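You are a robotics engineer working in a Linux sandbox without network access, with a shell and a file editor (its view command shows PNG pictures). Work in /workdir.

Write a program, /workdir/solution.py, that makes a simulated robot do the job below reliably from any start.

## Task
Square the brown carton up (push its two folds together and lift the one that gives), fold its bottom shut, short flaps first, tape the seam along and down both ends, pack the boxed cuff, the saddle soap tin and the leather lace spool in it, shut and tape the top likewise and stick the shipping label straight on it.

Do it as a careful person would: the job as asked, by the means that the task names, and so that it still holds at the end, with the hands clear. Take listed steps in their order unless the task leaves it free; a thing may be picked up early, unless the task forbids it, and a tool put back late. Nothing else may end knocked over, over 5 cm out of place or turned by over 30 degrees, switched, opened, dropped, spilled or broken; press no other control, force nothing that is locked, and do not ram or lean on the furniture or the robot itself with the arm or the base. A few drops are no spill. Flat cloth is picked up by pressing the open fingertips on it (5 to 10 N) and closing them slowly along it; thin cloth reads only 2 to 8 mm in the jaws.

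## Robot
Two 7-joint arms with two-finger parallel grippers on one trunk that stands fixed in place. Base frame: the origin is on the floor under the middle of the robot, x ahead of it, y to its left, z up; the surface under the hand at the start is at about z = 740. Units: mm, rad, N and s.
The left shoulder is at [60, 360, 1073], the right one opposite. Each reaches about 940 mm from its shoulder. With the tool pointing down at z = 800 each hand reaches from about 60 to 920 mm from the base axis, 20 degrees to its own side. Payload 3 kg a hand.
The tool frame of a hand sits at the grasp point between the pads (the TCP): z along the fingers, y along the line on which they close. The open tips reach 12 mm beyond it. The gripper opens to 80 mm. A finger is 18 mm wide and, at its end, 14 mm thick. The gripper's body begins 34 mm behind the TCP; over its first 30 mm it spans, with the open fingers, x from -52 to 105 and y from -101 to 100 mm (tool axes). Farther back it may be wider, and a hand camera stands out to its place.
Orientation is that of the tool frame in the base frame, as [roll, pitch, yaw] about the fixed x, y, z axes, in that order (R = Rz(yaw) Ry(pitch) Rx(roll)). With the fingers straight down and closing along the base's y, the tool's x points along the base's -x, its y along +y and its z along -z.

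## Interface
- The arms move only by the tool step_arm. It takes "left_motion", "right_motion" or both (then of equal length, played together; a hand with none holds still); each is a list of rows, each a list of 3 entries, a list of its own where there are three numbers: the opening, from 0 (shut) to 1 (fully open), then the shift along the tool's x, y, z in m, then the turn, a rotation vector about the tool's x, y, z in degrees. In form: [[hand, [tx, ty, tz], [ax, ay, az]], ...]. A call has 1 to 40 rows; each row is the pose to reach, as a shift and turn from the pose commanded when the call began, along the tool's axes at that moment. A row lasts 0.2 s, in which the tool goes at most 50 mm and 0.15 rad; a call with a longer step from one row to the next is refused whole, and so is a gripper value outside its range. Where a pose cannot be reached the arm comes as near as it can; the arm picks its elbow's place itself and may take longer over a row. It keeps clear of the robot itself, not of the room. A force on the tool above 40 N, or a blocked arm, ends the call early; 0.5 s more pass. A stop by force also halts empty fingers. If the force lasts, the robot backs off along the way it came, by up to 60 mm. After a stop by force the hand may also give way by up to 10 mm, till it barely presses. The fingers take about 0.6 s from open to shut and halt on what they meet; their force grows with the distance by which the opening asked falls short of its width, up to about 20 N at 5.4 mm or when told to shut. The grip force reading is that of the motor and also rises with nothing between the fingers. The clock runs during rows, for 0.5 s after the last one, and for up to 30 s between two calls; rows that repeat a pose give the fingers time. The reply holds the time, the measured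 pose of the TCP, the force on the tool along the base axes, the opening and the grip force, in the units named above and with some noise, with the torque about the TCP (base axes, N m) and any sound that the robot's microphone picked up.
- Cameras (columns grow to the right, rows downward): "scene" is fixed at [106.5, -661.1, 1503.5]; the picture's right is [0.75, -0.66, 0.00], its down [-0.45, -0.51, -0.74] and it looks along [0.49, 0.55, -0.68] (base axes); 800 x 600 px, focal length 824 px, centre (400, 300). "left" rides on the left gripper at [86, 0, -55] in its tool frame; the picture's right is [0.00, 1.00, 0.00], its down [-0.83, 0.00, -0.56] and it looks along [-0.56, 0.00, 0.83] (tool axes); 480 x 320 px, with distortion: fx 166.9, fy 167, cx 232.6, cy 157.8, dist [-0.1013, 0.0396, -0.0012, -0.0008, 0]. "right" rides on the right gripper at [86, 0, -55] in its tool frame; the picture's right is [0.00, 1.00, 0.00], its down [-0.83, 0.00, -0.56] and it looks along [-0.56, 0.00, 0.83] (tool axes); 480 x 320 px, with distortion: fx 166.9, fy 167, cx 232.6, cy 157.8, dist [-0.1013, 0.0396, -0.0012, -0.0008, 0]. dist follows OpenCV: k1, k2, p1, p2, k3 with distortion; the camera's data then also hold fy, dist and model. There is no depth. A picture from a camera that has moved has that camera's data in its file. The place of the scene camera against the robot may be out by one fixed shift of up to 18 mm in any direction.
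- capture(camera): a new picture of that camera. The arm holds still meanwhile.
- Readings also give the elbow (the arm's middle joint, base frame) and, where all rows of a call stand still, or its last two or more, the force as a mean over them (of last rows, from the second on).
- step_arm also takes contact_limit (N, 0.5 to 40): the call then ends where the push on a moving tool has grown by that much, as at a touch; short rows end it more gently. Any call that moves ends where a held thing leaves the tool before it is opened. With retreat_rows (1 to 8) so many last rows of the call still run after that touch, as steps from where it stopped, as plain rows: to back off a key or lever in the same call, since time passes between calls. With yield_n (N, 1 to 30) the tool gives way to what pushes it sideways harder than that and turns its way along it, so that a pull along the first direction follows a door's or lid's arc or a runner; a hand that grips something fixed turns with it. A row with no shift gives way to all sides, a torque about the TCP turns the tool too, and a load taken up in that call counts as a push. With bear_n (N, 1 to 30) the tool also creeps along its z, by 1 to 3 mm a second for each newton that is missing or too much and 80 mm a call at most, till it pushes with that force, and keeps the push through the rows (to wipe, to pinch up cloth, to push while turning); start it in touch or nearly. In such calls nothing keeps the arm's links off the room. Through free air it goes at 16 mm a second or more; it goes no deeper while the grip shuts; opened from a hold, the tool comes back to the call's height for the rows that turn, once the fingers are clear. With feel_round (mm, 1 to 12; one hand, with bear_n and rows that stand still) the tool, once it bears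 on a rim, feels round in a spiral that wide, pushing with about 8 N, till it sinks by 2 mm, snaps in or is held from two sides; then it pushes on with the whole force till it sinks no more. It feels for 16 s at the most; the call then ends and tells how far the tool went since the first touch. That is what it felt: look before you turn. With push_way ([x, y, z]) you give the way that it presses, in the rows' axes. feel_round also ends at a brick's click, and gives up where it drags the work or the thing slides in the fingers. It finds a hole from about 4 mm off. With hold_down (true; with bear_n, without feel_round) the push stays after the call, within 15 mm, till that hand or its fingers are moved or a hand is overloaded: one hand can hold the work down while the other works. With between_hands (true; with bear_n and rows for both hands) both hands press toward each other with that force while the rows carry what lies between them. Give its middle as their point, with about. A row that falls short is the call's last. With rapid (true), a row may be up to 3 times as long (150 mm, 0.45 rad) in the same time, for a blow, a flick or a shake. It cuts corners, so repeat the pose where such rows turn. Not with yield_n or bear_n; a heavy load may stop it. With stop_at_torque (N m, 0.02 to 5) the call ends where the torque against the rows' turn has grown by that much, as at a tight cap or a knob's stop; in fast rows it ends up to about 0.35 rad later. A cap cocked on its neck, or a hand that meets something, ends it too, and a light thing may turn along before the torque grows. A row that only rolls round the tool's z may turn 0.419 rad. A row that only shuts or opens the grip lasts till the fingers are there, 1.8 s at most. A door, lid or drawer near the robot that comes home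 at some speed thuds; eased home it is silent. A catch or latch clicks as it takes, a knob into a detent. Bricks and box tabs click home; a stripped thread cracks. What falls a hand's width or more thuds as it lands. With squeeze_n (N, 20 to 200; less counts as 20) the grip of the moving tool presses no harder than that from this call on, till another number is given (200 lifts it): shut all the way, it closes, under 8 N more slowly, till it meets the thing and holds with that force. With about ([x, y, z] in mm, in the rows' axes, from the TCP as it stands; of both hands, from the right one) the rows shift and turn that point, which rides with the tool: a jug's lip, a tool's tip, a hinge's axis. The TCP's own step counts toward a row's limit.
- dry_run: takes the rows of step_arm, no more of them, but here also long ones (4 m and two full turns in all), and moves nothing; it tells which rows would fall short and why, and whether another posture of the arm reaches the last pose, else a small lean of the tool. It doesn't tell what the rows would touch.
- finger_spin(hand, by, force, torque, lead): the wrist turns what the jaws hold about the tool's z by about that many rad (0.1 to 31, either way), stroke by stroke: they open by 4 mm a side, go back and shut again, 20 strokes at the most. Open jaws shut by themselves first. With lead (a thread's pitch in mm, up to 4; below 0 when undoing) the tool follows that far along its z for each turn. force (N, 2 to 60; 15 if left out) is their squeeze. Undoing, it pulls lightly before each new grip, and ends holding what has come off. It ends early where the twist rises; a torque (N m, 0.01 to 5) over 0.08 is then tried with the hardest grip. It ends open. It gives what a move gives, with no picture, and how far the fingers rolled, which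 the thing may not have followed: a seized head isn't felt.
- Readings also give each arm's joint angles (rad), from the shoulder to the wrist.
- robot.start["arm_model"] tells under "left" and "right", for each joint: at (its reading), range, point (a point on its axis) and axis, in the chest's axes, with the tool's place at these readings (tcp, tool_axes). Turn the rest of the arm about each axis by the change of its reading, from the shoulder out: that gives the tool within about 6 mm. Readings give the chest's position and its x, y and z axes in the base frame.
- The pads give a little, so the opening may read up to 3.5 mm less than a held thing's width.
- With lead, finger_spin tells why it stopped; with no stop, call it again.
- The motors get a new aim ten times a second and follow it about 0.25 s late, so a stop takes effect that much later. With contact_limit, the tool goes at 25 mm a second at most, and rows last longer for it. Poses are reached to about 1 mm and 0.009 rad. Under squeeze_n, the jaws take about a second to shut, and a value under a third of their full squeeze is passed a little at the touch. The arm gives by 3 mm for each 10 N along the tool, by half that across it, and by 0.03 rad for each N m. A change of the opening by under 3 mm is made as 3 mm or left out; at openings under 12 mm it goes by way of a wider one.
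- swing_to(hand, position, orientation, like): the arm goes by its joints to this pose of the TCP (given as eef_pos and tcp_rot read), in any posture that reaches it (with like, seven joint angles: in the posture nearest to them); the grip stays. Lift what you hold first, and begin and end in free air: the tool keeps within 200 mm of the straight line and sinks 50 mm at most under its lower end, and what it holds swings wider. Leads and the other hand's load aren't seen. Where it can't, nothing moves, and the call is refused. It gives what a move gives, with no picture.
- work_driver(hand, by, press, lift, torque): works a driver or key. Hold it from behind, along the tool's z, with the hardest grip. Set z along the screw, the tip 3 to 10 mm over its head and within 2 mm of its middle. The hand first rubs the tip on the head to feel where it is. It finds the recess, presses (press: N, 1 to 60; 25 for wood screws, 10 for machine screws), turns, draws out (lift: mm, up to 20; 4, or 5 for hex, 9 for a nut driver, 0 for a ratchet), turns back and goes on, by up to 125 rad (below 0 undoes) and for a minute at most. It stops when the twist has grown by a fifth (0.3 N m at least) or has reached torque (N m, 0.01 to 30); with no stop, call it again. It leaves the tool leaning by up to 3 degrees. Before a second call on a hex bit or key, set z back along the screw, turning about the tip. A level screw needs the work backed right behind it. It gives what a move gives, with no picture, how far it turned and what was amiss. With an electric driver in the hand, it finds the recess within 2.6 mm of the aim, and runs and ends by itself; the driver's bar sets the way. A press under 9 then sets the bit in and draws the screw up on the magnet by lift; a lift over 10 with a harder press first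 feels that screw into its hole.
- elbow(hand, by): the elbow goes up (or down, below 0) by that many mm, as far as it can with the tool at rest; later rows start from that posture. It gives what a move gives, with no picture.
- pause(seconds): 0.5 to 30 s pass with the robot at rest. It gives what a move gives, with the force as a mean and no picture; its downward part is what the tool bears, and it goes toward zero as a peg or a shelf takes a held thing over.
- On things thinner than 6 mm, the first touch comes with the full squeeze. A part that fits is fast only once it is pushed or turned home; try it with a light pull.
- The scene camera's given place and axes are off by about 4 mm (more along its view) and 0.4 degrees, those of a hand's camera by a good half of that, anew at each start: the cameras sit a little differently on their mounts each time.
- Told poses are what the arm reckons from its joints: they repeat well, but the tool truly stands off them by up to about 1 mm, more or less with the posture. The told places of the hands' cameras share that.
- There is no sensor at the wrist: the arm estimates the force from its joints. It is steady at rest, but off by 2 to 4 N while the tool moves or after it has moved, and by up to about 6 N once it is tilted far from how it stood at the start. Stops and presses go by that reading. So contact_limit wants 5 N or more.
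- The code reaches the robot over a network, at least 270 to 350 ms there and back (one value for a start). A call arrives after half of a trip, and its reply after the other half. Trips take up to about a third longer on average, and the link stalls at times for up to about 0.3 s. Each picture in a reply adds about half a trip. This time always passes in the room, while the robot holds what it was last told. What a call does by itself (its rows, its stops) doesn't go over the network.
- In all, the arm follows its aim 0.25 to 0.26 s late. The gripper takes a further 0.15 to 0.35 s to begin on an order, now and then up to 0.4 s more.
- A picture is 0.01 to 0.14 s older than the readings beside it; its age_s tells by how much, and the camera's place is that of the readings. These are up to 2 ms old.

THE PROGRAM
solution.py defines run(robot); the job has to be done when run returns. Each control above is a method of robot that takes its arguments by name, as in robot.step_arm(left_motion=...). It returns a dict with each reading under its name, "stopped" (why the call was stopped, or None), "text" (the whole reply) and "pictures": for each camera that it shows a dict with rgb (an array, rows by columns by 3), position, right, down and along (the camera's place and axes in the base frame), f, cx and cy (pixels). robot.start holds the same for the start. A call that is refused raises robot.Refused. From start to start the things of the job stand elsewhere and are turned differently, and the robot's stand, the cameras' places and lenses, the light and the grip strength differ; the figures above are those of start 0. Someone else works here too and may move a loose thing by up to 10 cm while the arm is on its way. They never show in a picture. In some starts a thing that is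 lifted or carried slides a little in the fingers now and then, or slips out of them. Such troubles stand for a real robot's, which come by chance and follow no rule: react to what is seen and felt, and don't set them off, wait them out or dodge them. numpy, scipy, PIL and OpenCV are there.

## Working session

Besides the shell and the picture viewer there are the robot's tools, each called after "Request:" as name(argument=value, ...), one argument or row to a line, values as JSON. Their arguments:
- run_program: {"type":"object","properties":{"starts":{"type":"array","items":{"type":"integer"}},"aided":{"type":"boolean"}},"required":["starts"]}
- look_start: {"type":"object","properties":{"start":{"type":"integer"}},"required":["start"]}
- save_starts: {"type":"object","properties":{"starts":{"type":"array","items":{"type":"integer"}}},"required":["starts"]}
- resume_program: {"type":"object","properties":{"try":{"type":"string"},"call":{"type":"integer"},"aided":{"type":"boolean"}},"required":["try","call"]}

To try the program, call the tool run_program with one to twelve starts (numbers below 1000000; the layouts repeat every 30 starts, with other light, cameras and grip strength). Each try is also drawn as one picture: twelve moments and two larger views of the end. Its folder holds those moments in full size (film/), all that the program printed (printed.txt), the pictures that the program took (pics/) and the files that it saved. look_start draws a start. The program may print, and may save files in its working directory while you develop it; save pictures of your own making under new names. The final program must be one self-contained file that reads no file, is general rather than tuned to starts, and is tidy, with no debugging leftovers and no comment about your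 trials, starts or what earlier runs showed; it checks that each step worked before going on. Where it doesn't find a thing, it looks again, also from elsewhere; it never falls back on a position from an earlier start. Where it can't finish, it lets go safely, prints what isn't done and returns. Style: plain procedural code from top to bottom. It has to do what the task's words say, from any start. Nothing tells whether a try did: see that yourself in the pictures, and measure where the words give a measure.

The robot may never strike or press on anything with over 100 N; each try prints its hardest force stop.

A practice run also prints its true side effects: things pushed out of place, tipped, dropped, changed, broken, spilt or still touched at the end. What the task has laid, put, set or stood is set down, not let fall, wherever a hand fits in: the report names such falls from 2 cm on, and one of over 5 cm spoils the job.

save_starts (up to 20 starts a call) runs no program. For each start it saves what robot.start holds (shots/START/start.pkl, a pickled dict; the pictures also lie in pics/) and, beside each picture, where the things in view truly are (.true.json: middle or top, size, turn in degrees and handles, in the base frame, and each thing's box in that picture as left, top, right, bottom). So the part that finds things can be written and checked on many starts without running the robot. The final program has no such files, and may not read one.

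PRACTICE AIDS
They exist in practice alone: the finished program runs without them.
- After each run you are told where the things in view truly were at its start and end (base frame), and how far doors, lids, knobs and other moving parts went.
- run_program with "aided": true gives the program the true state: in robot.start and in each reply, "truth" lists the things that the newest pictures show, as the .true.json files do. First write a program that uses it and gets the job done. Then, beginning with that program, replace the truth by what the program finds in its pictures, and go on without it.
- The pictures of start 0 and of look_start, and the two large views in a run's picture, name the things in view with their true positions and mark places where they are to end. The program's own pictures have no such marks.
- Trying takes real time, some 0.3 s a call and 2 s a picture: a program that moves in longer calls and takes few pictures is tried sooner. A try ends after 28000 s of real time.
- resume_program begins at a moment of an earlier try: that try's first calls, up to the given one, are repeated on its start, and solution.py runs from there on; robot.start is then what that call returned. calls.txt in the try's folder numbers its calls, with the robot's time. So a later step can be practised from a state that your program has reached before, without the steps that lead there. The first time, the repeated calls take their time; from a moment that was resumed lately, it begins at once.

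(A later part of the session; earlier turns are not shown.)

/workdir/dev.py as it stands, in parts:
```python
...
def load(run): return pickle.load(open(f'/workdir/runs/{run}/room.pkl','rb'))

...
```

```bash
cd /workdir; cat src/3_job.py
```

```text
# ---------------------------------------------------------------- the goods

GOODS_LEAN = 20
HAND_OUTLINE = np.array(
    [(x, y, z) for x in (-9, 9) for y in (-54, -40, 40, 54) for z in (12, -10)]
    + [(x, y, z) for x in (-31, 31) for y in (-104, 104) for z in (-34, -110)]
    + [(-52, 0, -43), (108, 0, -48), (108, 0, -80)]
    + [(60 * cos(a), 60 * sin(a), -200) for a in range(0, 360, 45)], float)


def outside_block(points, centre, along, half, top):
    """How far points lie outside an upright block."""
    offset = points - centre
    over = np.column_stack([np.abs(offset @ along) - half[0], np.abs(offset @ np.cross(Z, along)) - half[1],
                            points[:, 2] - top])
    return np.linalg.norm(np.maximum(over, 0), axis=1) + np.minimum(over.max(axis=1), 0)


def room_for_hand(p, R, name, room):
    """The least distance from the open hand to the things round the named one."""
    points = p + HAND_OUTLINE @ R.T
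    foot, back = room["leaflet"]
    gaps = [((foot - points) @ back + 0.57 * (points[:, 2] - TABLE)).min() * 0.87,
            room["left"] + 90 - points[:, 1].max()]
    for other, (centre, along) in room["goods"].items():
        if other != name:
            length, width, height = GOODS[other]
            gaps.append(outside_block(points, centre, along, (length / 2, width / 2), TABLE + height).min())
    if room["flat"] is not None:
        gaps.append(outside_block(points, *room["flat"], (FLAT_LONG / 2, FLAT_WIDE / 2), FLAT_TOP).min() + 8)
    return min(gaps)


def goods_tool(yaw, lean, roll=0):
    """Fingers down and closing across the yaw, leaning about their closing line and rolled about the other."""
    return rot(Z, yaw) @ rot(X, roll) @ rot(Y, lean) @ DOWN


def backed_off(p, R, distance):
    return p - distance * R[:, 2], R


def choose_grasp(name, room, leans):
    """The best grasp that keeps clear of the neighbours and suits the arm: place, orientation and lean."""
    centre, along = room["goods"][name]
    length, width, height = GOODS[name]
    yaws = [yaw_of(along), yaw_of(-along)] if length > width else range(-90, 91, 15)
    options = []
    for yaw, lean, roll, depth in itertools.product(yaws, leans, (0, -15, 15), (10, 3)):
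        p, R = level(centre, TABLE + height - depth), goods_tool(yaw, lean, roll)
        score = min(room_for_hand(p, R, name, room), 14) - abs(yaw) / 45 + (lean - abs(roll)) / 8 + depth / 3
        options.append((score, p, R, lean))
    for _, p, R, lean in sorted(options, key=lambda option: -option[0]):
        if posture("left", [backed_off(p, R, 110), (p + 42 * Z, R), (p, R)])[0] < 0.3:
            return p, R, lean
    raise Unfinished(f"the {name} is out of reach")


def holds(name):
    return abs(gap("left") - GOODS[name][1]) < 6


def pick_up(name, room, leans):
    """Take one of the goods in the left hand and lift it a little. Returns the grasp."""
    for _ in range(6):
        p, R, lean = choose_grasp(name, room, leans)
        if apart(p, place("left")) > 130 or np.trace(facing("left").T @ R) < 2.5:
            hover("left", [backed_off(p, R, 110), (p, R)], 1, TABLE + 230)
        go("left", (*backed_off(p, R, 110), 1), rest=1)
        expected = p
        room["goods"][name] = find_good(name, room)
        p, R, lean = choose_grasp(name, room, leans)
        if apart(p, expected) > 25 or np.trace(facing("left").T @ R) < 2.8:
            continue
        if go("left", backed_off(p, R, 55)) and go("left", p, step=12, contact_limit=10):
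            grip("left", 0)
            go("left", p + 42 * Z, step=15, rest=1)
            if holds(name):
                return p, R, lean
            if gap("left") > 10:
                touch("left", p)
            grip("left", 1)
        go("left", backed_off(p, R, 110))
    raise Unfinished(f"the {name} could not be picked up")


def set_aside(name, spot, room):
    """Carry one of the goods, low over the table, to a spot."""
    for _ in range(4):
        p, R, lean = pick_up(name, room, (GOODS_LEAN, 0, -GOODS_LEAN))
        p, R = level(spot, p[2]), goods_tool(0, lean)
        go("left", (p + 42 * Z, R), step=25, turn=0.1)
        if holds(name):
            go("left", p + 12 * Z)
            touch("left", p - 3 * Z)
        grip("left", 1)
        go("left", backed_off(p, R, 110), rest=1)
        room["goods"][name] = (level(spot, TABLE), X)
        room["goods"][name] = find_good(name, room)
        if apart(room["goods"][name][0], spot) < 30:
            return
    raise Unfinished(f"the {name} could not be set aside")


def clear_the_bench(room):
    """Stand the goods in a row along the table's left edge, out of the way of the hands."""
    near_to_far = sorted(GOODS, key=lambda name: room["goods"][name][0][0])
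    for name in sorted(GOODS, key=lambda name: -room["goods"][name][0][1]):
        set_aside(name, vec(room["front"] + 85 + 120 * near_to_far.index(name), room["left"] - 62, 0), room)


# ---------------------------------------------------------------- squaring the carton

def pressing_poses(centre, yaw):
    """Both hands with their shut tips on the flat carton, on a line through its middle."""
    poses = []
    for hand in HANDS:
        out = rot(Z, yaw) @ SIDE[hand]
        poses.append((level(centre + 98 * out, FLAT_TOP + 14), tool(-Z * cos(12) - out * sin(12), out), 0))
    return poses


def slide_flat(room, goal):
    """Slide and turn the flat carton under both hands till it lies at the goal, its folds left and right."""
    for _ in range(8):
        centre, along = room["flat"] = find_flat(room)
        turn = wrap(-90 - yaw_of(along))
        if apart(centre, goal) < 15 and abs(turn) < 3:
            return
        stroke = np.clip(turn, -60, 60)
        end = goal - 25 * X * (abs(turn) > 40)
        start = pressing_poses(centre, -stroke / 2)
        for hand, pose, last in zip(HANDS, start, pressing_poses(end, stroke / 2)):
            hover(hand, [pose, last], 0, TABLE + 230)
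        together([[(p + 12 * Z, R) for p, R, _ in start]])
        sunk = []
        for hand, (p, _, _) in zip(HANDS, start):
            need(touch(hand, p - 10 * Z), "the flat carton was not felt")
            sunk.append((place(hand)[2] - 2.5 - p[2]) * Z)
        way = []
        for share in np.linspace(0, 1, 9):
            middle = centre + (end - centre) * vec(min(1, 2.5 * share), share, 0)
            way.append([(p + low, R) for (p, R, _), low in zip(pressing_poses(middle, stroke * (share - 0.5)), sunk)])
        together(way, step=12)
        move({hand: [place(hand) + 100 * Z] for hand in HANDS})
    raise Unfinished("the flat carton could not be laid straight")


def square_up(room):
    """Stop the left fold with one hand, push the right fold toward it and carry it up and over."""
    centre, along = room["flat"]
    centre = level(centre, TABLE)
    stop, upright = centre - 205 * along + 12 * Z, tool(-Z, -along)
    hook = (centre + 173 * along + 30 * Z, tool(-0.16 * along - Z, np.cross(along, Z)))
    hover("left", [(stop, upright)], 0.6, TABLE + 230)
    hover("right", [hook], 0.5, TABLE + 230)
    move({"left": [stop + 60 * Z, stop + 9 * Z], "right": [hook[0] + 60 * Z, hook[0]]})
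    need(touch("left", stop - 6 * Z, 5), "the table was not felt")
    stop = level(centre - 189 * along, place("left")[2] + 1.5)
    go("left", level(place("left"), stop[2]), stop, step=5)
    need(touch("right", hook[0] - 20 * Z, 5), "the right fold was not felt")
    go("right", place("right") + Z)
    need(touch("right", place("right") - 30 * along, 10), "the folds could not be pushed together")
    hinge = place("right") - 150 * along

    def arc(angle):
        squeeze = np.interp(angle, (20, 24, 76, 82), (4, 2, 2, 6))
        return hinge + (150 - squeeze) * (along * cos(angle) + Z * sin(angle))

    def giving_way(angle):
        lean = np.interp(angle, (36, 66), (0, 22))
        return stop - 10 * sin(lean) * along + 7 * sin(lean) * Z, tool(along * sin(lean) - Z * cos(lean), -along)

    need(together([(giving_way(a), arc(a)) for a in [*range(0, 21, 2), *range(22, 83, 3)]], step=9, rest=2),
         "the carton would not open")
    trace("open")
    go("left", place("left") - 60 * along + 150 * Z, place("left") - 90 * along + 260 * Z)
    go("right", *map(arc, [*range(86, 135, 4), 136]))
    wait(12)
    go("right", *[arc(a) + (2 if a > 92 else 11) * Z for a in range(130, 79, -5)])
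    go("right", place("right") + 40 * Z + 40 * along)
    return level(centre - 75 * along, TABLE), along


# ---------------------------------------------------------------- turning the carton

def squeeze_poses(point, across, back, half, tilt=14):
    """Both hands, nearly level, with their tips on opposite walls and their cameras toward `back`."""
    poses = []
    for hand in HANDS:
        inward = -across * np.sign(across @ SIDE[hand])
        poses.append((point - inward * (half + 12 * cos(tilt) + 9 * sin(tilt)),
                      tool(inward * cos(tilt) - back * sin(tilt), back)))
    return poses


def quarter_turn(start, end, axis, half, corners, offset, first_roll):
    """Squeeze the carton between the hands, lift it and turn it by a right angle about a level axis.

    start and end are the middle of its walls; corners and offset (where it is held) count from there.
    If the hold is lost on the way, the hands stop and leave it.
    """
    back = rot(axis, first_roll) @ Z
    askew = wrap(90 - yaw_of(axis), 180)

    def held(angle, lift, clear=-3.5):
        Q = rot(Z, askew * angle / 90) @ rot(axis, angle)
        middle = start + (end - start) * angle / 90
        middle[2] = TABLE + lift - min(Q[2] @ corner for corner in corners)
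        return squeeze_poses(middle + Q @ offset, Q @ axis, Q @ back, half + clear)

    def squeeze():
        return np.linalg.norm(place("left") - place("right")) - np.linalg.norm(aim["left"][0] - aim["right"][0])

    for hand, over, first, last in zip(HANDS, held(0, 110, 60), held(0, 0), held(90, 0)):
        hover(hand, [over, first, last], 0.8)
    together([held(0, 110, 60), held(0, 10, 30), held(0, 0, 10)])
    together([held(0, 0)], step=4, rest=2)
    firm = max(squeeze() - 3.3, 3)
    for angle in range(0, 91, 15):
        if not together([held(max(0, angle - 7), 14), held(angle, 14)], step=12, turn=0.09, rest=1) or squeeze() < firm:
            trace(f"lost at {angle}")
            together([held(angle, 14, 35)], step=10)
            break
    else:
        together([held(90, -2)], step=4, rest=2)
        together([held(90, 0, 35)], step=10)
    move({hand: [place(hand) + 130 * Z + 25 * SIDE[hand]] for hand in HANDS})


def block_corners(*spans):
    return [sum(parts) for parts in itertools.product(*spans)]


def stand_bottom_up(centre, along, spot):
    """Stand the lying tube on its far flaps."""
    for _ in range(5):
        state, centre, along = find_box(("lying", "standing"), centre, along)
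        if state == "standing":
            return centre, along
        ahead = np.cross(Z, along)
        corners = block_corners((-126 * ahead, 126 * ahead), (-79 * Z, 79 * Z))
        quarter_turn(centre, spot, -along, HALF_LONG + CARD / 2, corners, 25 * Z, -38)
        centre = (centre + spot) / 2
    raise Unfinished("the carton could not be stood on end")


def turn_upright(centre, along, spot):
    """Turn the carton from its open flaps over its far end onto its taped bottom."""
    for _ in range(7):
        state, centre, along = find_box(("bottom up", "on its end", "upright"), centre, along)
        if state == "upright":
            return centre, along
        axis, half = np.cross(Z, along), HALF_WIDE + CARD / 2
        if state == "bottom up":
            corners = block_corners((-109 * along, 109 * along), (-126 * Z, 53 * Z))
            quarter_turn(centre, spot + 30 * X, axis, half, corners, 0 * Z, -50)
        else:
            corners = block_corners((-126 * along, 53 * along), (-109 * Z, 109 * Z))
            quarter_turn(centre, spot, axis, half, corners, 35 * Z - 15 * along, -76)
    raise Unfinished("the carton could not be turned upright")


def swivel(centre, along, mid, goal, goal_along, spread):
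    """Pinch the far or the left long flap, which leans out by `spread`, and turn the carton on the spot."""
    out, goal_out = (np.cross(Z, v) * np.sign(np.cross(Z, v) @ (X + Y)) for v in (along, goal_along))
    turn = wrap(yaw_of(goal_out) - yaw_of(out))
    up = Z * cos(spread) + out * sin(spread)
    reach, R = HALF_WIDE * out + WALL / 2 * Z + 50 * up, tool(-up, np.cross(Z, out))
    lift = 12 * (mid == MID_ON_FLAPS)
    way = [(level(centre + (goal - centre) * share, mid) + rot(Z, turn * share) @ reach, rot(Z, turn * share) @ R)
           for share in np.linspace(0, 1, 7)]
    hover("left", [backed_off(*way[0], 55), *way[::3]], 0.6)
    go("left", backed_off(*way[0], 55))
    need(go("left", way[0][0], step=12, contact_limit=8), "the long flap could not be pinched")
    grip("left", 0)
    need(1 < gap("left") < 7, "the long flap was missed")
    go("left", *[(p + lift * Z, R) for p, R in way], way[-1], step=20, turn=0.1)
    grip("left", 0.6)
    go("left", backed_off(*way[-1], 70))
    return goal, rot(Z, turn) @ along


# ---------------------------------------------------------------- folding the flaps

def finger_on(point, R, normal, side):
    """Where the open hand stands when the tip of its finger on that side touches a plane at the point."""
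    sign = np.sign(R[:, 1] @ side)
    corners = np.array([(x, sign * y, 12) for x in (-9, 9) for y in (40, 54)]) @ R.T
    middle = corners.mean(axis=0)
    return point - middle + normal * ((middle - corners) @ normal).max()


def folding_poses(hinges, across, half, angle, radius, tilt, splay=0, clear=2):
    """Both hands, each with its inner finger on one of two facing flaps that are folded by this angle."""
    poses = []
    for hand in HANDS:
        out = across * np.sign(across @ SIDE[hand])
        toward = np.cross(Z, out) * -np.sign(np.cross(Z, out)[0])
        lean = out * cos(splay) - toward * sin(splay)
        R = tool(-lean * sin(tilt) - Z * cos(tilt), toward * cos(splay) + out * sin(splay))
        normal = out * cos(angle) + Z * sin(angle)
        point = hinges + half * out + radius * (Z * cos(angle) - out * sin(angle)) + clear * normal
        poses.append((finger_on(point, R, normal, -out), R, 1))
    return poses


def reach_behind_flaps(poses):
    for hand, pose in zip(HANDS, poses):
        hover(hand, [pose], 1)
    together([[(p + 50 * Z,) for p, _, _ in poses], poses])


def fold_short_flaps(centre, along, mid, most):
    """Fold both short flaps in together, and so far past flat that they stay about flat."""
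    def at(angle, clear=2):
        radius = np.interp(angle, (0, 20, 45, 70, 90, 135), (66, 58, 48, 40, 36, 38))
        return folding_poses(level(centre, mid + 47), along, HALF_LONG, angle, radius,
                             np.interp(angle, (90, 130), (18, 8)), 15, clear)

    reach_behind_flaps(at(0, 20))
    together([at(angle) for angle in [*range(0, most, 10), most]], step=15)
    wait(25)
    together([at(angle) for angle in (140, 120, 100, 80)], step=15)
    move({hand: [place(hand) + 130 * Z] for hand in HANDS})


def fold_long_flaps(centre, along, mid, spread):
    """Crease both long flaps down together. Let go, they stand about half open."""
    def at(angle, clear=2):
        radius = np.interp(angle, (0, 20, 45, 70), (66, 58, 46, 34))
        clear += np.interp(angle, (-45, -25), (4, 0))
        return folding_poses(level(centre, mid + 51), np.cross(Z, along), HALF_WIDE, angle, radius, 25, 0, clear)

    first = at(-spread, 2)
    reach_behind_flaps([(p + 22 * SIDE[hand], R, 1) for hand, (p, R, _) in zip(HANDS, first)])
    together([first] + [at(angle) for angle in range(-30, 91, 10) if angle > -spread], step=15)
    wait(8)
    together([at(angle) for angle in (70, 50, 30)], step=15)
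    move({hand: [place(hand) + 80 * Z + 30 * SIDE[hand]] for hand in HANDS})


def spread_long_flaps(centre, along):
    """Bend both long flaps outward together, so that a hand fits in between them."""
    def at(angle):
        poses = []
        for hand in HANDS:
            out = np.cross(Z, along) * np.sign(np.cross(Z, along) @ SIDE[hand])
            R = tool(-Z * cos(22) - out * sin(22), out)
            tip = level(centre, MID_ON_BOTTOM + 51) + HALF_WIDE * out + 58 * (Z * cos(angle) + out * sin(angle))
            poses.append((tip - R @ vec(11, 0, 13), R, 0.8))
        return poses

    for hand, (p, R, _) in zip(HANDS, at(-16)):
        hover(hand, [(p + 90 * SIDE[hand], R), (p, R)], 0.8)
    together([[(p + 60 * Z,) for p, _, _ in at(-16)], at(-16)])
    together([at(angle) for angle in range(0, 71, 10)], step=12)
    wait(8)
    together([at(angle) for angle in (55, 40, 25)], step=15)
    move({hand: [place(hand) + 70 * Z, place(hand) + 110 * Z + 70 * SIDE[hand]] for hand in HANDS})


# ---------------------------------------------------------------- taping

def gun_grasp(gun):
    """The grasp on the lying gun's handle, close behind the roll."""
    grip_point, nose = gun
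    return level(grip_point, TABLE + 29), tool(-Z, -nose)


def take_gun(room):
    for _ in range(5):
        p, R = gun_grasp(room["gun"])
        hover("right", [(p + 130 * Z, R), (p, R), (p + 270 * Z, DOWN)], 0.65, TABLE + 230)
        go("right", p + 130 * Z, rest=1)
        room["gun"] = find_gun(room)
        p, R = gun_grasp(room["gun"])
        if apart(p, place("right")) > 25:
            continue
        if go("right", (p + 55 * Z, R)) and go("right", p, step=12, contact_limit=10):
            grip("right", 0)
            if abs(gap("right") - 22) < 3:
                go("right", p + 30 * Z, step=10)
                return
            grip("right", 0.65)
        go("right", p + 130 * Z)
    raise Unfinished("the tape gun could not be picked up")


def put_gun_back(room):
    p, R = gun_grasp(room["gun"])
    go("right", (p + vec(0, 100, 300), DOWN), (p + 200 * Z, R), p + 15 * Z, step=25, turn=0.1)
    touch("right", p - 4 * Z, 5)
    grip("right", 0.65)
    go("right", p + 150 * Z)


def gun_pose(roller, run, pitch):
    """The hand's pose with the gun's roller at a point. At pitch 90 its nose points down, at less it trails."""
    nose, under = -run * cos(pitch) - Z * sin(pitch), run * sin(pitch) - Z * cos(pitch)
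    return roller - 180 * nose - 31 * under, tool(np.cross(nose, under), -nose)


def tape_seam(centre, along, mid, room):
    """Hold the long flaps shut and run one strip up the far end, along the seam and down the near end."""
    run, top = -along, level(centre, mid + 53)
    far, near = top - (HALF_LONG + CARD / 2) * run, top + (HALF_LONG + CARD / 2) * run

    def roller(edge, points):
        return [gun_pose(edge + ahead * run + up * Z, run, pitch) for ahead, up, pitch in points]

    up_far_end = roller(far, [(-4, -40, 100), (-3, -14, 100), (-14, -6, 100), (-14, 8, 102), (-3, 14, 104),
                              (10, 8, 108), (65, 8, 110)])
    along_seam = roller(far, [(85, 8, 85), (110, 8, 60), (160, 8, 45)])
    down_near_end = roller(near, [(-5, 8, 40), (10, 9, 38), (21, 3, 36), (21, -12, 34), (14, -20, 34), (1, -22, 34),
                                  (1, -38, 34)])
    cut = roller(near, [(4, -38, 42), (4, -38, 53), (40, -38, 53)])

    take_gun(room)
    ready = roller(far, [(-20, 50, 100)])[0]
    go("right", place("right") + 120 * Z, (place("right") + vec(0, 100, 270), DOWN), (ready[0] - 170 * Y, ready[1]),
       step=25, turn=0.1)
    swing("right", ready[0] - 170 * Y, ready[1], [up_far_end[0], along_seam[1], down_near_end[-1]])
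    cap("right", "gun held")

    press = top + 45 * run
    hover("left", [(press, tool(-Z, run))], 0.8)
    go("left", press + 58 * Z)
    go("left", (press + 36 * Z, None, 0.7), (press + 21 * Z, None, 0.5), (press + 14 * Z, None, 0.4), step=6, rest=3)
    go("left", press + 6 * Z, step=3, rest=2)
    trace("held")

    go("right", ready, *roller(far, [(-20, -40, 100)]), step=20)
    go("right", up_far_end[0], step=5, rest=2)
    trace("far wall")
    go("right", *up_far_end[1:2], step=6, turn=0.05, rest=1)
    trace("up")
    go("right", *up_far_end[2:], step=6, turn=0.05, rest=1)
    trace("on top")

    left = np.cross(run, Z)
    steady = (top - 30 * run + 62 * left + 7 * Z, tool(-left - 1.2 * Z, left))
    go("left", press + 25 * Z, press + 40 * left + 50 * Z, (steady[0] + 120 * left + 90 * Z, steady[1], 0.8))
    go("right", *along_seam, step=8, turn=0.05, rest=1)
    trace("seam")
    go("left", steady[0] + 30 * Z)
    go("left", steady[0], step=6, rest=2)
    go("right", *down_near_end, step=6, turn=0.05, rest=1)
    trace("near wall")
    go("right", *cut, step=6, turn=0.05, rest=1)
    trace("cut")
    go("left", steady[0] + 70 * Z + 30 * left, steady[0] + 150 * Z + 150 * left)
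    go("right", *roller(near, [(45, 50, 65)]), step=20)
    go("right", place("right") - 120 * Y, step=20)
    put_gun_back(room)


def shut_and_tape(centre, along, mid, room, spread):
    """Fold the four flaps that stand up, short ones first, and tape them. Returns how the carton then stands."""
    fold_short_flaps(centre, along, mid, 157)
    _, centre, along = find_box(("short flaps in",), centre, along, mid)
    centre, along = swivel(centre, along, mid, room["spot"], X, spread)
    _, centre, along = find_box(("short flaps in",), centre, along, mid)
    fold_long_flaps(centre, along, mid, spread)
    _, centre, along = find_box(("half shut",), centre, along, mid)
    along = along * np.sign(along[0])
    tape_seam(centre, along, mid, room)
    return find_box(("shut",), centre, along, mid)[1:]


# ---------------------------------------------------------------- packing

PACKING_LEAN = 28
SPREAD = 38


def set_down_inside(name, spot, camera_side, room):
    """Carry one of the goods into the carton and stand it on a spot. The hand only fits in lengthwise."""
    p, R, lean = pick_up(name, room, (PACKING_LEAN,))
    p, R = spot + (p[2] - TABLE) * Z, goods_tool(yaw_of(-camera_side), lean)
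    over = level(p, TABLE + 235)
    go("left", level(place("left"), over[2]), (over, R), step=25, turn=0.1)
    if holds(name):
        go("left", p + 6 * Z, step=8, contact_limit=10)
        trace("in")
        if place("left")[2] < p[2] + 16:
            touch("left", p - 3 * Z)
            trace(f"down {place('left')[2] - p[2]:.1f}")
            grip("left", 0.95)
    go("left", level(place("left"), over[2]), step=20)


def pack(centre, along, room):
    """Lay the cuff on the carton's floor, then stand the tin and the spool on it."""
    across = np.cross(Z, along)
    cuff = centre - 12 * across + (CARD + 0.5) * Z
    set_down_inside("boxed cuff", cuff, -across, room)
    set_down_inside("saddle soap tin", cuff - 27 * across + 36 * Z, -across, room)
    set_down_inside("leather lace spool", cuff + 29 * across + 36 * Z, across, room)


# ---------------------------------------------------------------- the label

LABEL_LONG, LABEL_TOP, TAB = 114.0, TABLE + 75, 28.5


def tab_pose(fold, along, roll, bend=70, jaws=0):
    """The right hand with the edge of the label's end tab, bent up from the fold, on its lower pad."""
    slope, normal = along * cos(70) - Z * sin(70), along * sin(70) + Z * cos(70)
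    edge = fold + TAB * (Z * sin(bend) - along * cos(bend))
    return edge + jaws / 2 * normal + 2 * slope, tool(slope, np.cross(along, Z)) @ rot(Y, roll), jaws / 80


def peel_label(room):
    """Lift the overhanging end of the label with one finger, pinch it and peel the label off the feeder."""
    middle, along = room["label"] = find_label(room)
    fold = level(middle - (LABEL_LONG / 2 - TAB) * along, LABEL_TOP)

    def strain(roll):
        p, R, _ = tab_pose(fold, along, roll)
        cost, q = posture("right", [(p, R), (p - 30 * along + 130 * Z, R)])
        return cost + max(0, 0.4 - abs(q[5])) + abs(roll) / 300

    roll = min((-30, -15, 0, 15, 30), key=strain)
    lifting = [tab_pose(fold, along, roll, bend, jaws) for bend, jaws in
               ((0, 60), (15, 60), (30, 60), (45, 60), (55, 48), (62, 36), (66, 24), (68, 12), (70, 0))]
    p, R, opening = lifting[0]
    hover("right", [(p - 12 * along, R), lifting[-1]], opening, TABLE + 230)
    go("right", p - 12 * along + 40 * Z, p - 12 * along, step=20)
    go("right", p + along, *lifting[1:], step=3, rest=6)
    trace(f"label pinched roll {roll}")
    p = lifting[-1][0]
    go("right", p + 8 * Z, p - 8 * along + 28 * Z, p - 25 * along + 70 * Z, p - 30 * along + 130 * Z, step=5)
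    cap("right", "peeled")
    return roll


def stick_label(centre, along, room):
    """Lay the label along the right half of the carton's top, far end first, and press it down."""
    roll = peel_label(room)
    left = np.cross(Z, along)
    middle = level(centre - 34 * left, MID_ON_BOTTOM + 52)

    def laying(angle, lift=0):
        fold = middle + LABEL_LONG / 2 * along + (LABEL_LONG - TAB - 1) * (Z * sin(angle) - along * cos(angle))
        return tab_pose(fold + lift * Z, along, roll)

    steady = middle + 50 * along + 96 * left + 8 * Z
    hover("left", [(steady, tool(-left - 1.2 * Z, left))], 0.8)
    go("left", steady + 30 * Z)
    go("left", steady, step=6, rest=2)
    hover("right", [laying(75, 60), laying(75), laying(0)], height=FREE - 40)
    go("right", laying(75, 20), step=15, rest=3)
    cap("right", "over"); log(label_now())
    go("right", *[laying(angle) for angle in (75, 64, 54, 44, 34, 24, 14, 3)], step=6, rest=2)
    trace("laid")
    grip("right", 0.3)
    go("right", place("right") - 34 * along + 4 * Z, step=4)
    go("right", place("right") - 20 * along + 70 * Z, step=10)
    go("left", steady + 70 * Z + 30 * left, steady + 150 * Z + 150 * left)
    hover("right", [(middle + 60 * Z, tool(-Z, -along))], 0.4, TABLE + 190)
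    for offset in (43, 14, -14, -43):
        go("right", middle + offset * along + 20 * Z)
        touch("right", middle + offset * along + 2 * Z, 8)
        trace("press")
        go("right", middle + offset * along + 20 * Z)
    rise("right")
```

```bash
cd /workdir; cat dev.py; cat solution.py; cat runs/066_start12/printed.txt; cat tmp/off.py
```

```text
import sys,pickle,json,numpy as np,glob,types
P=types.ModuleType('P')
src=''.join(open(f).read() for f in sorted(glob.glob('/workdir/src/*.py')))
open('prog.py','w').write(src)
exec(compile(src,'prog.py','exec'),P.__dict__)
globals().update({k:v for k,v in P.__dict__.items() if not k.startswith('__')})
T={}
def log(*a): print(*a,file=open('log.txt','a'))
P.log=log
def truth():
    return {t['name']:t for t in now.get('truth',[])}
def parts():
    s=''
    for n,t in sorted(truth().items()):
        if 'now' in t: s+=''.join(w[0] for w in n.split()[2:]).replace('f','F',0)+f"={t['now']:.0f} "
    return s
def trace(tag='',hands=HANDS):
    s=f"[{now['t']:.0f}] {tag}:"
    for h in hands: s+=f" {h[0].upper()} e={(place(h)-aim[h][0]).round().astype(int).tolist()} F={force(h).round().astype(int).tolist()}"
    s+=' '+' '.join(x.split('heard')[1].strip(': ')[:30] for x in heard[trace.n:]); trace.n=len(heard)
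    log(s)
trace.n=0
P.trace=trace
_take=P.take_in
def take_in(r):
    _take(r); T.update(truth())
    bad=[l for l in r['text'].split('\n') if 'out of reach' in l]
    if (r['stopped'] and 'as much as was asked' not in r['stopped']) or bad:
        f=sys._getframe(1); st=[]
        while f and len(st)<5:
            if f.f_code.co_filename=='prog.py' and f.f_code.co_name not in('move','go','together'): st.append(f'{f.f_code.co_name}:{f.f_lineno}')
            f=f.f_back
        log('!!',st[:2]); print(f"!! [{r['t']:.0f}]",st[:2],str(r['stopped'])[:110],[b[:150] for b in bad])
    return r
P.take_in=take_in
def start(robot,gl=None,gr=None):
    P.begin(robot); T.update(truth())
    if 'arm_model' not in now: now['arm_model']=pickle.load(open('/workdir/shots/0/start.pkl','rb'))['arm_model']
    for h,g in zip(HANDS,(gl,gr)):
        if g is not None: aim[h]=(*aim[h][:2],g)
NP=[0]
def cap(c,name=None,**meta):
    r=take_in(P.robot.capture(camera=c)); pic=r['pictures'][c]
    if name:
        name=f'v{NP[0]:02d}_{name}'.replace(' ','_'); NP[0]+=1
        cv2.imwrite(name+'.png',np.asarray(pic['rgb'])[:,:,::-1])
        d={k:(np.asarray(v).tolist()) for k,v in pic.items() if k!='rgb'}; d['truth']=now.get('truth'); d['tcp']=[place(c).tolist(),facing(c).tolist()] if c!='scene' else None
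        d.update({k:np.asarray(v).tolist() for k,v in meta.items()})
        json.dump(d,open(name+'.json','w'))
    return pic
LOOK=tool(-Z*cos(19)-X*sin(19),-X)
def look(h,target,height,name,**meta):
    p=level(target,height)-LOOK@vec(86,0,-55)
    o=HANDS[h=='left']
    if apart(place(o),p)<300: park(o)
    hover(h,[(p,LOOK)],1,min(FREE,p[2])); go(h,p,rest=1); return cap(h,name,**meta)
def tflat():
    t=truth()['brown carton inside']; u=heading(t['yaw']); return level(t['top'],TABLE)+75*u+44.5*np.cross(Z,u),u
def tgood(n): t=T[n]; return level(t['centre'],TABLE),heading(t['yaw'])
def tgun():
    t=T['red tape gun']; n=heading(t['yaw']); return level(t['handles'][0],TABLE)+54*n,n
def tbox():
    W={}
    for cam in (None,'scene','right'):
        if cam: cap(cam)
        t=truth(); W.update({k:vec(*t[f'brown carton {k} wall']['centre']) for k in('left','right','back') if f'brown carton {k} wall' in t})
        if 'brown carton' in t: W['front']=vec(*t['brown carton']['centre'])
        if len(W)>=3: break
    fb=[k for k in('back','front') if k in W]; lr=[k for k in('left','right') if k in W]
    if len(lr)==2: c=(W['right']+W['left'])/2
    elif len(fb)==2: c=(W['front']+W['back'])/2
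    elif fb and lr:
        d=W[lr[0]]-W[fb[0]]; u=heading(T['brown carton inside']['yaw']); c=W[lr[0]]-u*np.sign(u@d)*HALF_LONG
    else: raise Exception('walls unseen '+str(list(t)))
    if lr and abs((W[lr[0]]-c)[2])<40: return level(c,TABLE),unit(level(W[lr[0]]-c,0)),c[2]
    if abs((W[fb[0]]-c)[2])<20: return level(c,TABLE),np.cross(unit(level(W[fb[0]]-c,0)),Z),c[2]
    raise Exception('yaw unseen '+str(W))
def use_truth():
    P.GOODS={'boxed cuff':(85,55,36),'saddle soap tin':(54,54,27),'leather lace spool':(50,50,36)}
    def survey():
        park('left'); park('right')
        look('right',vec(410,-340,0),TABLE+400,'surveyR'); look('left',vec(410,340,0),TABLE+400,'surveyL'); look('left',vec(410,30,0),TABLE+400,'surveyM'); cap('scene','surveyS')
        if 'card bundle' not in T or 'carton leaflet' not in T: look('left',vec(620,300,0),TABLE+400,'surveyF')
        b=T['card bundle']['centre']; l=T['carton leaflet']; back=heading(l['yaw']+90)
        back=heading(wrap(l['yaw'],90))
        return dict(front=b[0]-520,left=b[1]+195,leaflet=(level(l['centre'],TABLE)-80*back,back),goods={n:tgood(n) for n in P.GOODS},flat=tflat(),gun=tgun(),label=(vec(*T['shipping label']['centre']),heading(T['shipping label']['yaw']+90)))
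    def find_good(n,room): cap('left',n.split()[-1]); return tgood(n)
    def find_flat(room): look('left',room['flat'][0],TABLE+330,'flat'); log('flat',tflat()[0].round(),yaw_of(tflat()[1]).round()); return tflat()
    def find_gun(room): cap('right','gun'); return tgun()
    def find_box(states,centre,along,mid=MID_ON_FLAPS):
        look('left',centre,mid+330,states[0],mid=mid,guess=[centre,along]); go('left',place('left')+90*Z,rest=1); cap('left',states[0]+' high',mid=mid,guess=[centre,along]); ps=parts(); c,u,z=tbox(); u=u*np.sign(u@along)
        state=states[0]
        if len(states)>1: state=min(states,key=lambda s:abs(z-{'lying':819,'standing':866,'bottom up':866,'on its end':848,'upright':793}[s]))
        log(f"[{now['t']:.0f}] box {state}: {c[:2].round()} off {(c-centre)[:2].round()} yaw {yaw_of(u):.0f} ({yaw_of(along):.0f}) z={z}",ps); return state,c,u
    for k,f in locals().items(): setattr(P,k,f); globals()[k]=f
def save(room): pickle.dump(room,open('room.pkl','wb'))
def load(run): return pickle.load(open(f'/workdir/runs/{run}/room.pkl','rb'))

def plan(room):
    front,mid=room['front'],room['left']-620
    foot,back=room['leaflet']; y=max(mid+70,70,room['label'][0][1]+400)
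    room['spot']=vec(np.clip(foot[0]-(y-foot[1])*back[1]/back[0]-215,420,490),y,TABLE); log('spot',room['spot'].round())
    nose=room['gun'][0]+195*room['gun'][1]
    return vec(front+175,max(mid+80,nose[1]+310,room['label'][0][1]+390),TABLE)
def ends(c,u,top,tag=''):
    for s,n in((1,'far'),(-1,'near')):
        R=rot(Y,-12*(s>0))@tool(-Z*cos(19)+Y*sin(19),Y)
        p=level(c+s*u*215,top+90)-R@vec(86,0,-55)
        hover('left',[(p,R)],1,top+130); go('left',p,rest=1); cap('left',n+tag)
    rise('left')
def label_now():
    t=truth().get('shipping label'); return t and [t[k] for k in('centre','yaw','tilt','foot_top_z')]
P.label_now=label_now; P.cap=cap
def find_label(room):
    look('right',room['label'][0],TABLE+260,'label'); return vec(*T['shipping label']['centre']),heading(T['shipping label']['yaw']+90)
P.find_label=find_label

def whole(robot):
    start(robot); use_truth(); room=P.survey(); goal=plan(room); save(room)
    clear_the_bench(room); log('cleared',now['t']); slide_flat(room,goal); c,u=square_up(room)
    c,u=stand_bottom_up(c,u,room['spot']); c,u=shut_and_tape(c,u,MID_ON_FLAPS,room,0); save(room)
    c,u=turn_upright(c,u,room['spot']); spread_long_flaps(c,u); room['flat']=None; park('right')
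    _,c,u=P.find_box(('spread',),c,u,MID_ON_BOTTOM); pack(c,u,room)
    _,c,u=P.find_box(('packed',),c,u,MID_ON_BOTTOM); log([(n,T[n]['centre'],T[n].get('tilt')) for n in P.GOODS])
    c,u=swivel(c,u,MID_ON_BOTTOM,room['spot'],Y,SPREAD); _,c,u=P.find_box(('packed',),c,u,MID_ON_BOTTOM)
    c,u=shut_and_tape(c,u,MID_ON_BOTTOM,room,SPREAD); save(room); u=u*np.sign(u[0])
    stick_label(c,u,room); _,c,u=P.find_box(('labelled',),c,u,MID_ON_BOTTOM); log(label_now()); park('right'); park('left')
import sys; sys.path.insert(0,'/workdir')
import dev; from dev import *
np.set_printoptions(precision=2,suppress=True,linewidth=200)
def run(robot):
    start(robot); use_truth(); room=load('065_start12'); save(room)
    g,n=room['gun']
    for roll in (15,22):
        R=rot(n,-roll)@tool(-Z,-n); p=level(g,TABLE+29)
        q,c=solve_arm('right',p+130*Z,R,vec(-.5,.3,.4,2.7,-2.5,.2,.6)); print(q,c)
        rise('right')
        dev.take_in(robot.swing_to(hand='right',position=(p+200*Z).tolist(),like=q.tolist(),orientation=Rotation.from_matrix(R).as_euler('xyz').tolist())); stay('right')
        for h in (200,130,55,0):
            go('right',(p+h*Z,R,.65),step=15,rest=1); print(h,vec(*now['right_joint angles']),now['right_elbow'],force('right'))
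        cap('scene','s'); grip('right',0); print(gap('right'),force('right'),place('right')-p)
        for h in (30,130,270):
            go('right',p+h*Z,step=15,rest=1); print(h,vec(*now['right_joint angles']),now['right_elbow'],force('right'),gap('right'))
        cap('right','r'); t=T['red tape gun']; print(facing('right').T@(vec(*t['handles'][0])-place('right')),facing('right').T@(vec(*t['centre'])-place('right')))
        go('right',p+40*Z,step=20); touch('right',p,5); print(place('right')-p); grip('right',.65); go('right',p+130*Z); cap('right','r'); print(T['red tape gun']); g,n=tgun()
[-0.74 -0.21  0.48  2.78 -2.55 -0.35  0.68] 0.16433688813340452
200 [-0.51 -0.36  0.33  2.69 -2.79 -0.58  1.01] [40.0, -319.0, 1396.1] [ 0.1 -0.1 -1.2]
130 [-0.58 -0.19  0.38  2.76 -2.7  -0.34  0.87] [90.1, -343.0, 1398.0] [-1.5 -0.3  0. ]
!! [394] [] None ["right hand out of reach, approached as far as the arm can: row 4 (row 4: the arm can't take that pose from this posture; short by 6.0 mm and 0.0 rad)"]
55 [-0.38 -0.02  0.04  2.85 -2.28 -0.14  0.29] [131.0, -384.0, 1391.1] [-1.9 -1.1  0.5]
0 [-0.89  0.33  0.59  2.76 -2.62  0.15  0.6 ] [201.1, -461.1, 1350.1] [-1.6 -1.5  1.4]
25.6 [-1.5 -1.3  5.4] [-0.76  0.3   2.4 ]
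30 [-0.94  0.2   0.67  2.78 -2.62  0.04  0.65] [175.0, -431.1, 1370.0] [-2.4 -1.3 -5.1] 22.0
!! [404] [] None ['right hand out of reach, approached as far as the arm can: row 4 (row 4: joint 5 at its end (1 is at the shoulder); short by 12.0 mm and 0.0 rad)']
130 [-1.68  0.03  1.53  2.75 -2.86 -0.14  1.03] [141.0, -382.0, 1389.0] [-1.2 -1.2 -5. ] 22.0
!! [408] [] None ['right hand out of reach, approached as far as the arm can: row 2 (row 2: joint 1, 5 at its end (1 is at the shoulder); short by 14.0 mm and 0.0 rad)']
270 [-2.78  0.05  2.63  2.74 -2.89 -0.2   1.07] [126.9, -377.9, 1392.0] [-0.6 -0.6 -5.8] 22.0
[53.2   0.14 -2.29] [-39.96  18.11   2.1 ]
!! [410] [] None ["right hand out of reach, approached as far as the arm can: row 2 (row 2: the arm would meet the robot's body; short by 16.0 mm and 0.0 rad)"]
!! [412] ['touch:232'] stopped in row 2 (right hand): the arm was blocked (arm near the robot's body); the commanded pose is now the  []
[ 0.54  0.3  75.  ]
!! [418] [] None ['right hand out of reach, approached as far as the arm can: row 1 (row 1: joint 1, 5 at its end (1 is at the shoulder); short by 7.0 mm and 0.0 rad)']
{'name': 'red tape gun', 'centre': [327.0, -327.0, 769.0], 'size': [307.0, 125.0, 58.0], 'yaw': 84.0, 'tilt': 0, 'foot_top_z': [740.0, 798.0], 'handles': [[335.0, -422.0, 769.0]]}
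[-0.5  -0.28  0.25  2.86 -2.51 -0.21  0.83] 0.12016931660520026
!! [419] ['rise:247'] None ['right hand out of reach, approached as far as the arm can: row 1 (row 1: joint 1, 5 at its end (1 is at the shoulder); short by 31.0 mm and 0.0 rad)']
200 [-0.74 -0.52  0.46  2.8  -2.5  -0.51  0.86] [16.0, -269.9, 1384.2] [-1.6 -1.9 -0.4]
130 [-0.54 -0.3   0.24  2.9  -2.38 -0.21  0.65] [55.8, -335.0, 1399.1] [-1.3 -0.7 -0.6]
!! [430] [] None ['right hand out of reach, approached as far as the arm can: row 5 (row 5: joint 5 at its end (1 is at the shoulder); short by 6.0 mm and 0.0 rad)']
55 [ 0.87 -0.03 -0.99  2.83 -2.86  0.06  1.27] [135.9, -377.0, 1390.1] [-0.9 -0.8  0.5]
!! [431] [] None ['right hand out of reach, approached as far as the arm can: row 1 (row 1: joint 5 at its end (1 is at the shoulder); short by 11.0 mm and 0.0 rad)']
0 [ 1.12 -0.03 -1.25  2.83 -2.86  0.07  1.26] [138.1, -379.1, 1390.1] [-1.2 -1.1  0.3]
0.0 [-1.2 -1.1  0.2] [ 0.26  0.5  59.3 ]
!! [436] [] None ["right hand out of reach, approached as far as the arm can: row 1 (row 1: the arm would meet the robot's body; short by 14.0 mm and 0.0 rad)"]
30 [ 1.15 -0.02 -1.26  2.83 -2.88  0.07  1.29] [139.1, -376.1, 1389.1] [-0.8 -1.2  0.1] 0.0
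130 [-0.79 -0.37  0.4   3.   -1.96 -0.26  0.16] [52.9, -307.1, 1395.1] [-2.7  1.3 -1.7] 0.0
!! [441] [] None ['right hand out of reach, approached as far as the arm can: row 9 (row 9: joint 5, 6 at its end (1 is at the shoulder); short by 16.0 mm and 0.0 rad)']
270 [-0.42 -0.53  0.27  2.7  -2.86 -0.57  1.31] [-15.1, -303.1, 1386.1] [-1.8 -0.2 -1.8] 0.0
[ 52.98  92.74 221.8 ] [-40.64 109.29 214.64]
!! [445] [] None ['right hand out of reach, approached as far as the arm can: row 10 (row 10: joint 5 at its end (1 is at the shoulder); short by 6.0 mm and 0.0 rad)']
!! [446] ['touch:232'] None ['right hand out of reach, approached as far as the arm can: row 2 (row 2: joint 5 at its end (1 is at the shoulder); short by 4.0 mm and 0.0 rad)']
[-0.54  0.7  58.3 ]
!! [451] [] stopped in row 2 (right hand): the arm was blocked (arm near the robot's body); the commanded pose is now the  []
{'name': 'red tape gun', 'centre': [327.0, -327.0, 769.0], 'size': [307.0, 125.0, 58.0], 'yaw': 84.0, 'tilt': 0, 'foot_top_z': [740.0, 798.0], 'handles': [[335.0, -422.0, 769.0]]}
import sys; sys.path.insert(0,'/workdir')
import os; os.chdir('/workdir/tmp')
import dev; from dev import *
now.update(pickle.load(open('/workdir/shots/0/start.pkl','rb')))
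```

```bash
cd /workdir; python3 - <<'E'
import json,glob,numpy as np
for s in range(30):
    T={}
    for f in glob.glob(f'shots/{s}/pics/*.true.json'):
        d=json.load(open(f)); 
        d=d if isinstance(d,list) else d.get('things',d)
        for t in d: T[t['name']]=t
    g=T.get('red tape gun'); l=T.get('shipping label'); b=T.get('card bundle'); c=T.get('brown carton inside'); fe=[k for k in T if 'feed' in k]
    o=f"{s:2d} "
    if g:
        n=np.array([np.cos(np.radians(g['yaw'])),np.sin(np.radians(g['yaw']))]); p=np.array(g['handles'][0][:2])+54*n
        o+=f"grasp {p.round()} r={np.hypot(p[0]-60,p[1]+360):.0f} yaw {g['yaw']} "
    else: o+='no gun '
    if l: o+=f"label {l['centre'][:2]} {l['yaw']} "
    if b: o+=f"T {b['centre'][0]-520},{b['centre'][1]-425} "
    if c: o+=f"carton {c['top'][:2]} {c['yaw']}"
    print(o)
E
```

```text
 0 no gun label [578.0, -450.0] -109.0 T 320.0,-50.0 carton [523.0, 39.0] -95.0
 1 no gun label [515.0, -341.0] -81.0 T 270.0,50.0 carton [423.0, 141.0] -115.0
 2 no gun label [510.0, -365.0] -90.0 carton [355.0, 95.0] -90.0
 3 no gun label [572.0, -289.0] -110.0 carton [456.0, 173.0] -88.0
 4 grasp [ 339. -409.] r=283 yaw 74.0 label [513.0, -381.0] -102.0 T 220.0,0.0 carton [410.0, 80.0] -108.0
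 5 grasp [ 479. -393.] r=420 yaw 83.0 label [643.0, -320.0] -124.0 carton [467.0, 28.0] 23.0
 6 no gun label [510.0, -465.0] -90.0 T 220.0,-100.0 carton [355.0, -5.0] -90.0
 7 grasp [ 407. -371.] r=347 yaw 90.0 label [560.0, -315.0] -90.0 carton [405.0, 145.0] -90.0
 8 no gun label [572.0, -375.0] -64.0 carton [407.0, -39.0] -62.0
 9 grasp [ 401. -355.] r=341 yaw 83.0 label [545.0, -349.0] -94.0 carton [366.0, 137.0] -87.0
10 no gun label [606.0, -406.0] -94.0 carton [486.0, -62.0] -108.0
11 grasp [ 357. -421.] r=303 yaw 90.0 label [510.0, -365.0] -90.0 carton [486.0, 26.0] -162.0
12 no gun label [455.0, -283.0] -88.0 T 220.0,100.0 carton [337.0, 207.0] -97.0
13 no gun label [591.0, -433.0] -124.0 carton [365.0, 30.0] -92.0
14 grasp [ 367. -420.] r=313 yaw 93.0 label [512.0, -330.0] -68.0 T 220.0,0.0 carton [346.0, 35.0] -59.0
15 no gun label [524.0, -328.0] -100.0 carton [434.0, 93.0] -90.0
16 no gun label [510.0, -365.0] -90.0 T 220.0,0.0 carton [420.0, 115.0] -111.0
17 grasp [ 318. -303.] r=264 yaw 91.0 label [499.0, -350.0] -59.0 T 220.0,50.0 carton [392.0, 171.0] -69.0
18 no gun label [536.0, -466.0] -100.0 T 270.0,-50.0 carton [449.0, 1.0] -75.0
19 grasp [ 358. -399.] r=300 yaw 88.0 label [499.0, -390.0] -71.0 carton [411.0, 58.0] -90.0
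20 no gun label [547.0, -240.0] -86.0 T 270.0,50.0 carton [377.0, 140.0] -91.0
21 grasp [ 460. -411.] r=403 yaw 71.0 label [637.0, -308.0] -75.0 carton [514.0, 176.0] -136.0
22 no gun label [510.0, -365.0] -90.0 T 220.0,0.0 carton [355.0, 95.0] -90.0
23 no gun label [572.0, -224.0] -108.0 T 270.0,50.0 carton [397.0, 134.0] -85.0
24 no gun label [510.0, -365.0] -90.0 carton [334.0, 154.0] -94.0
25 no gun label [510.0, -415.0] -90.0 T 220.0,-50.0 carton [355.0, 45.0] -90.0
26 grasp [ 457. -421.] r=402 yaw 90.0 label [610.0, -365.0] -90.0 carton [455.0, 95.0] -90.0
27 no gun label [510.0, -415.0] -90.0 carton [355.0, 45.0] -90.0
28 no gun label [560.0, -415.0] -90.0 T 270.0,-50.0 carton [405.0, 45.0] -90.0
29 no gun label [515.0, -401.0] -86.0 T 220.0,0.0 carton [436.0, 98.0] -113.0
```

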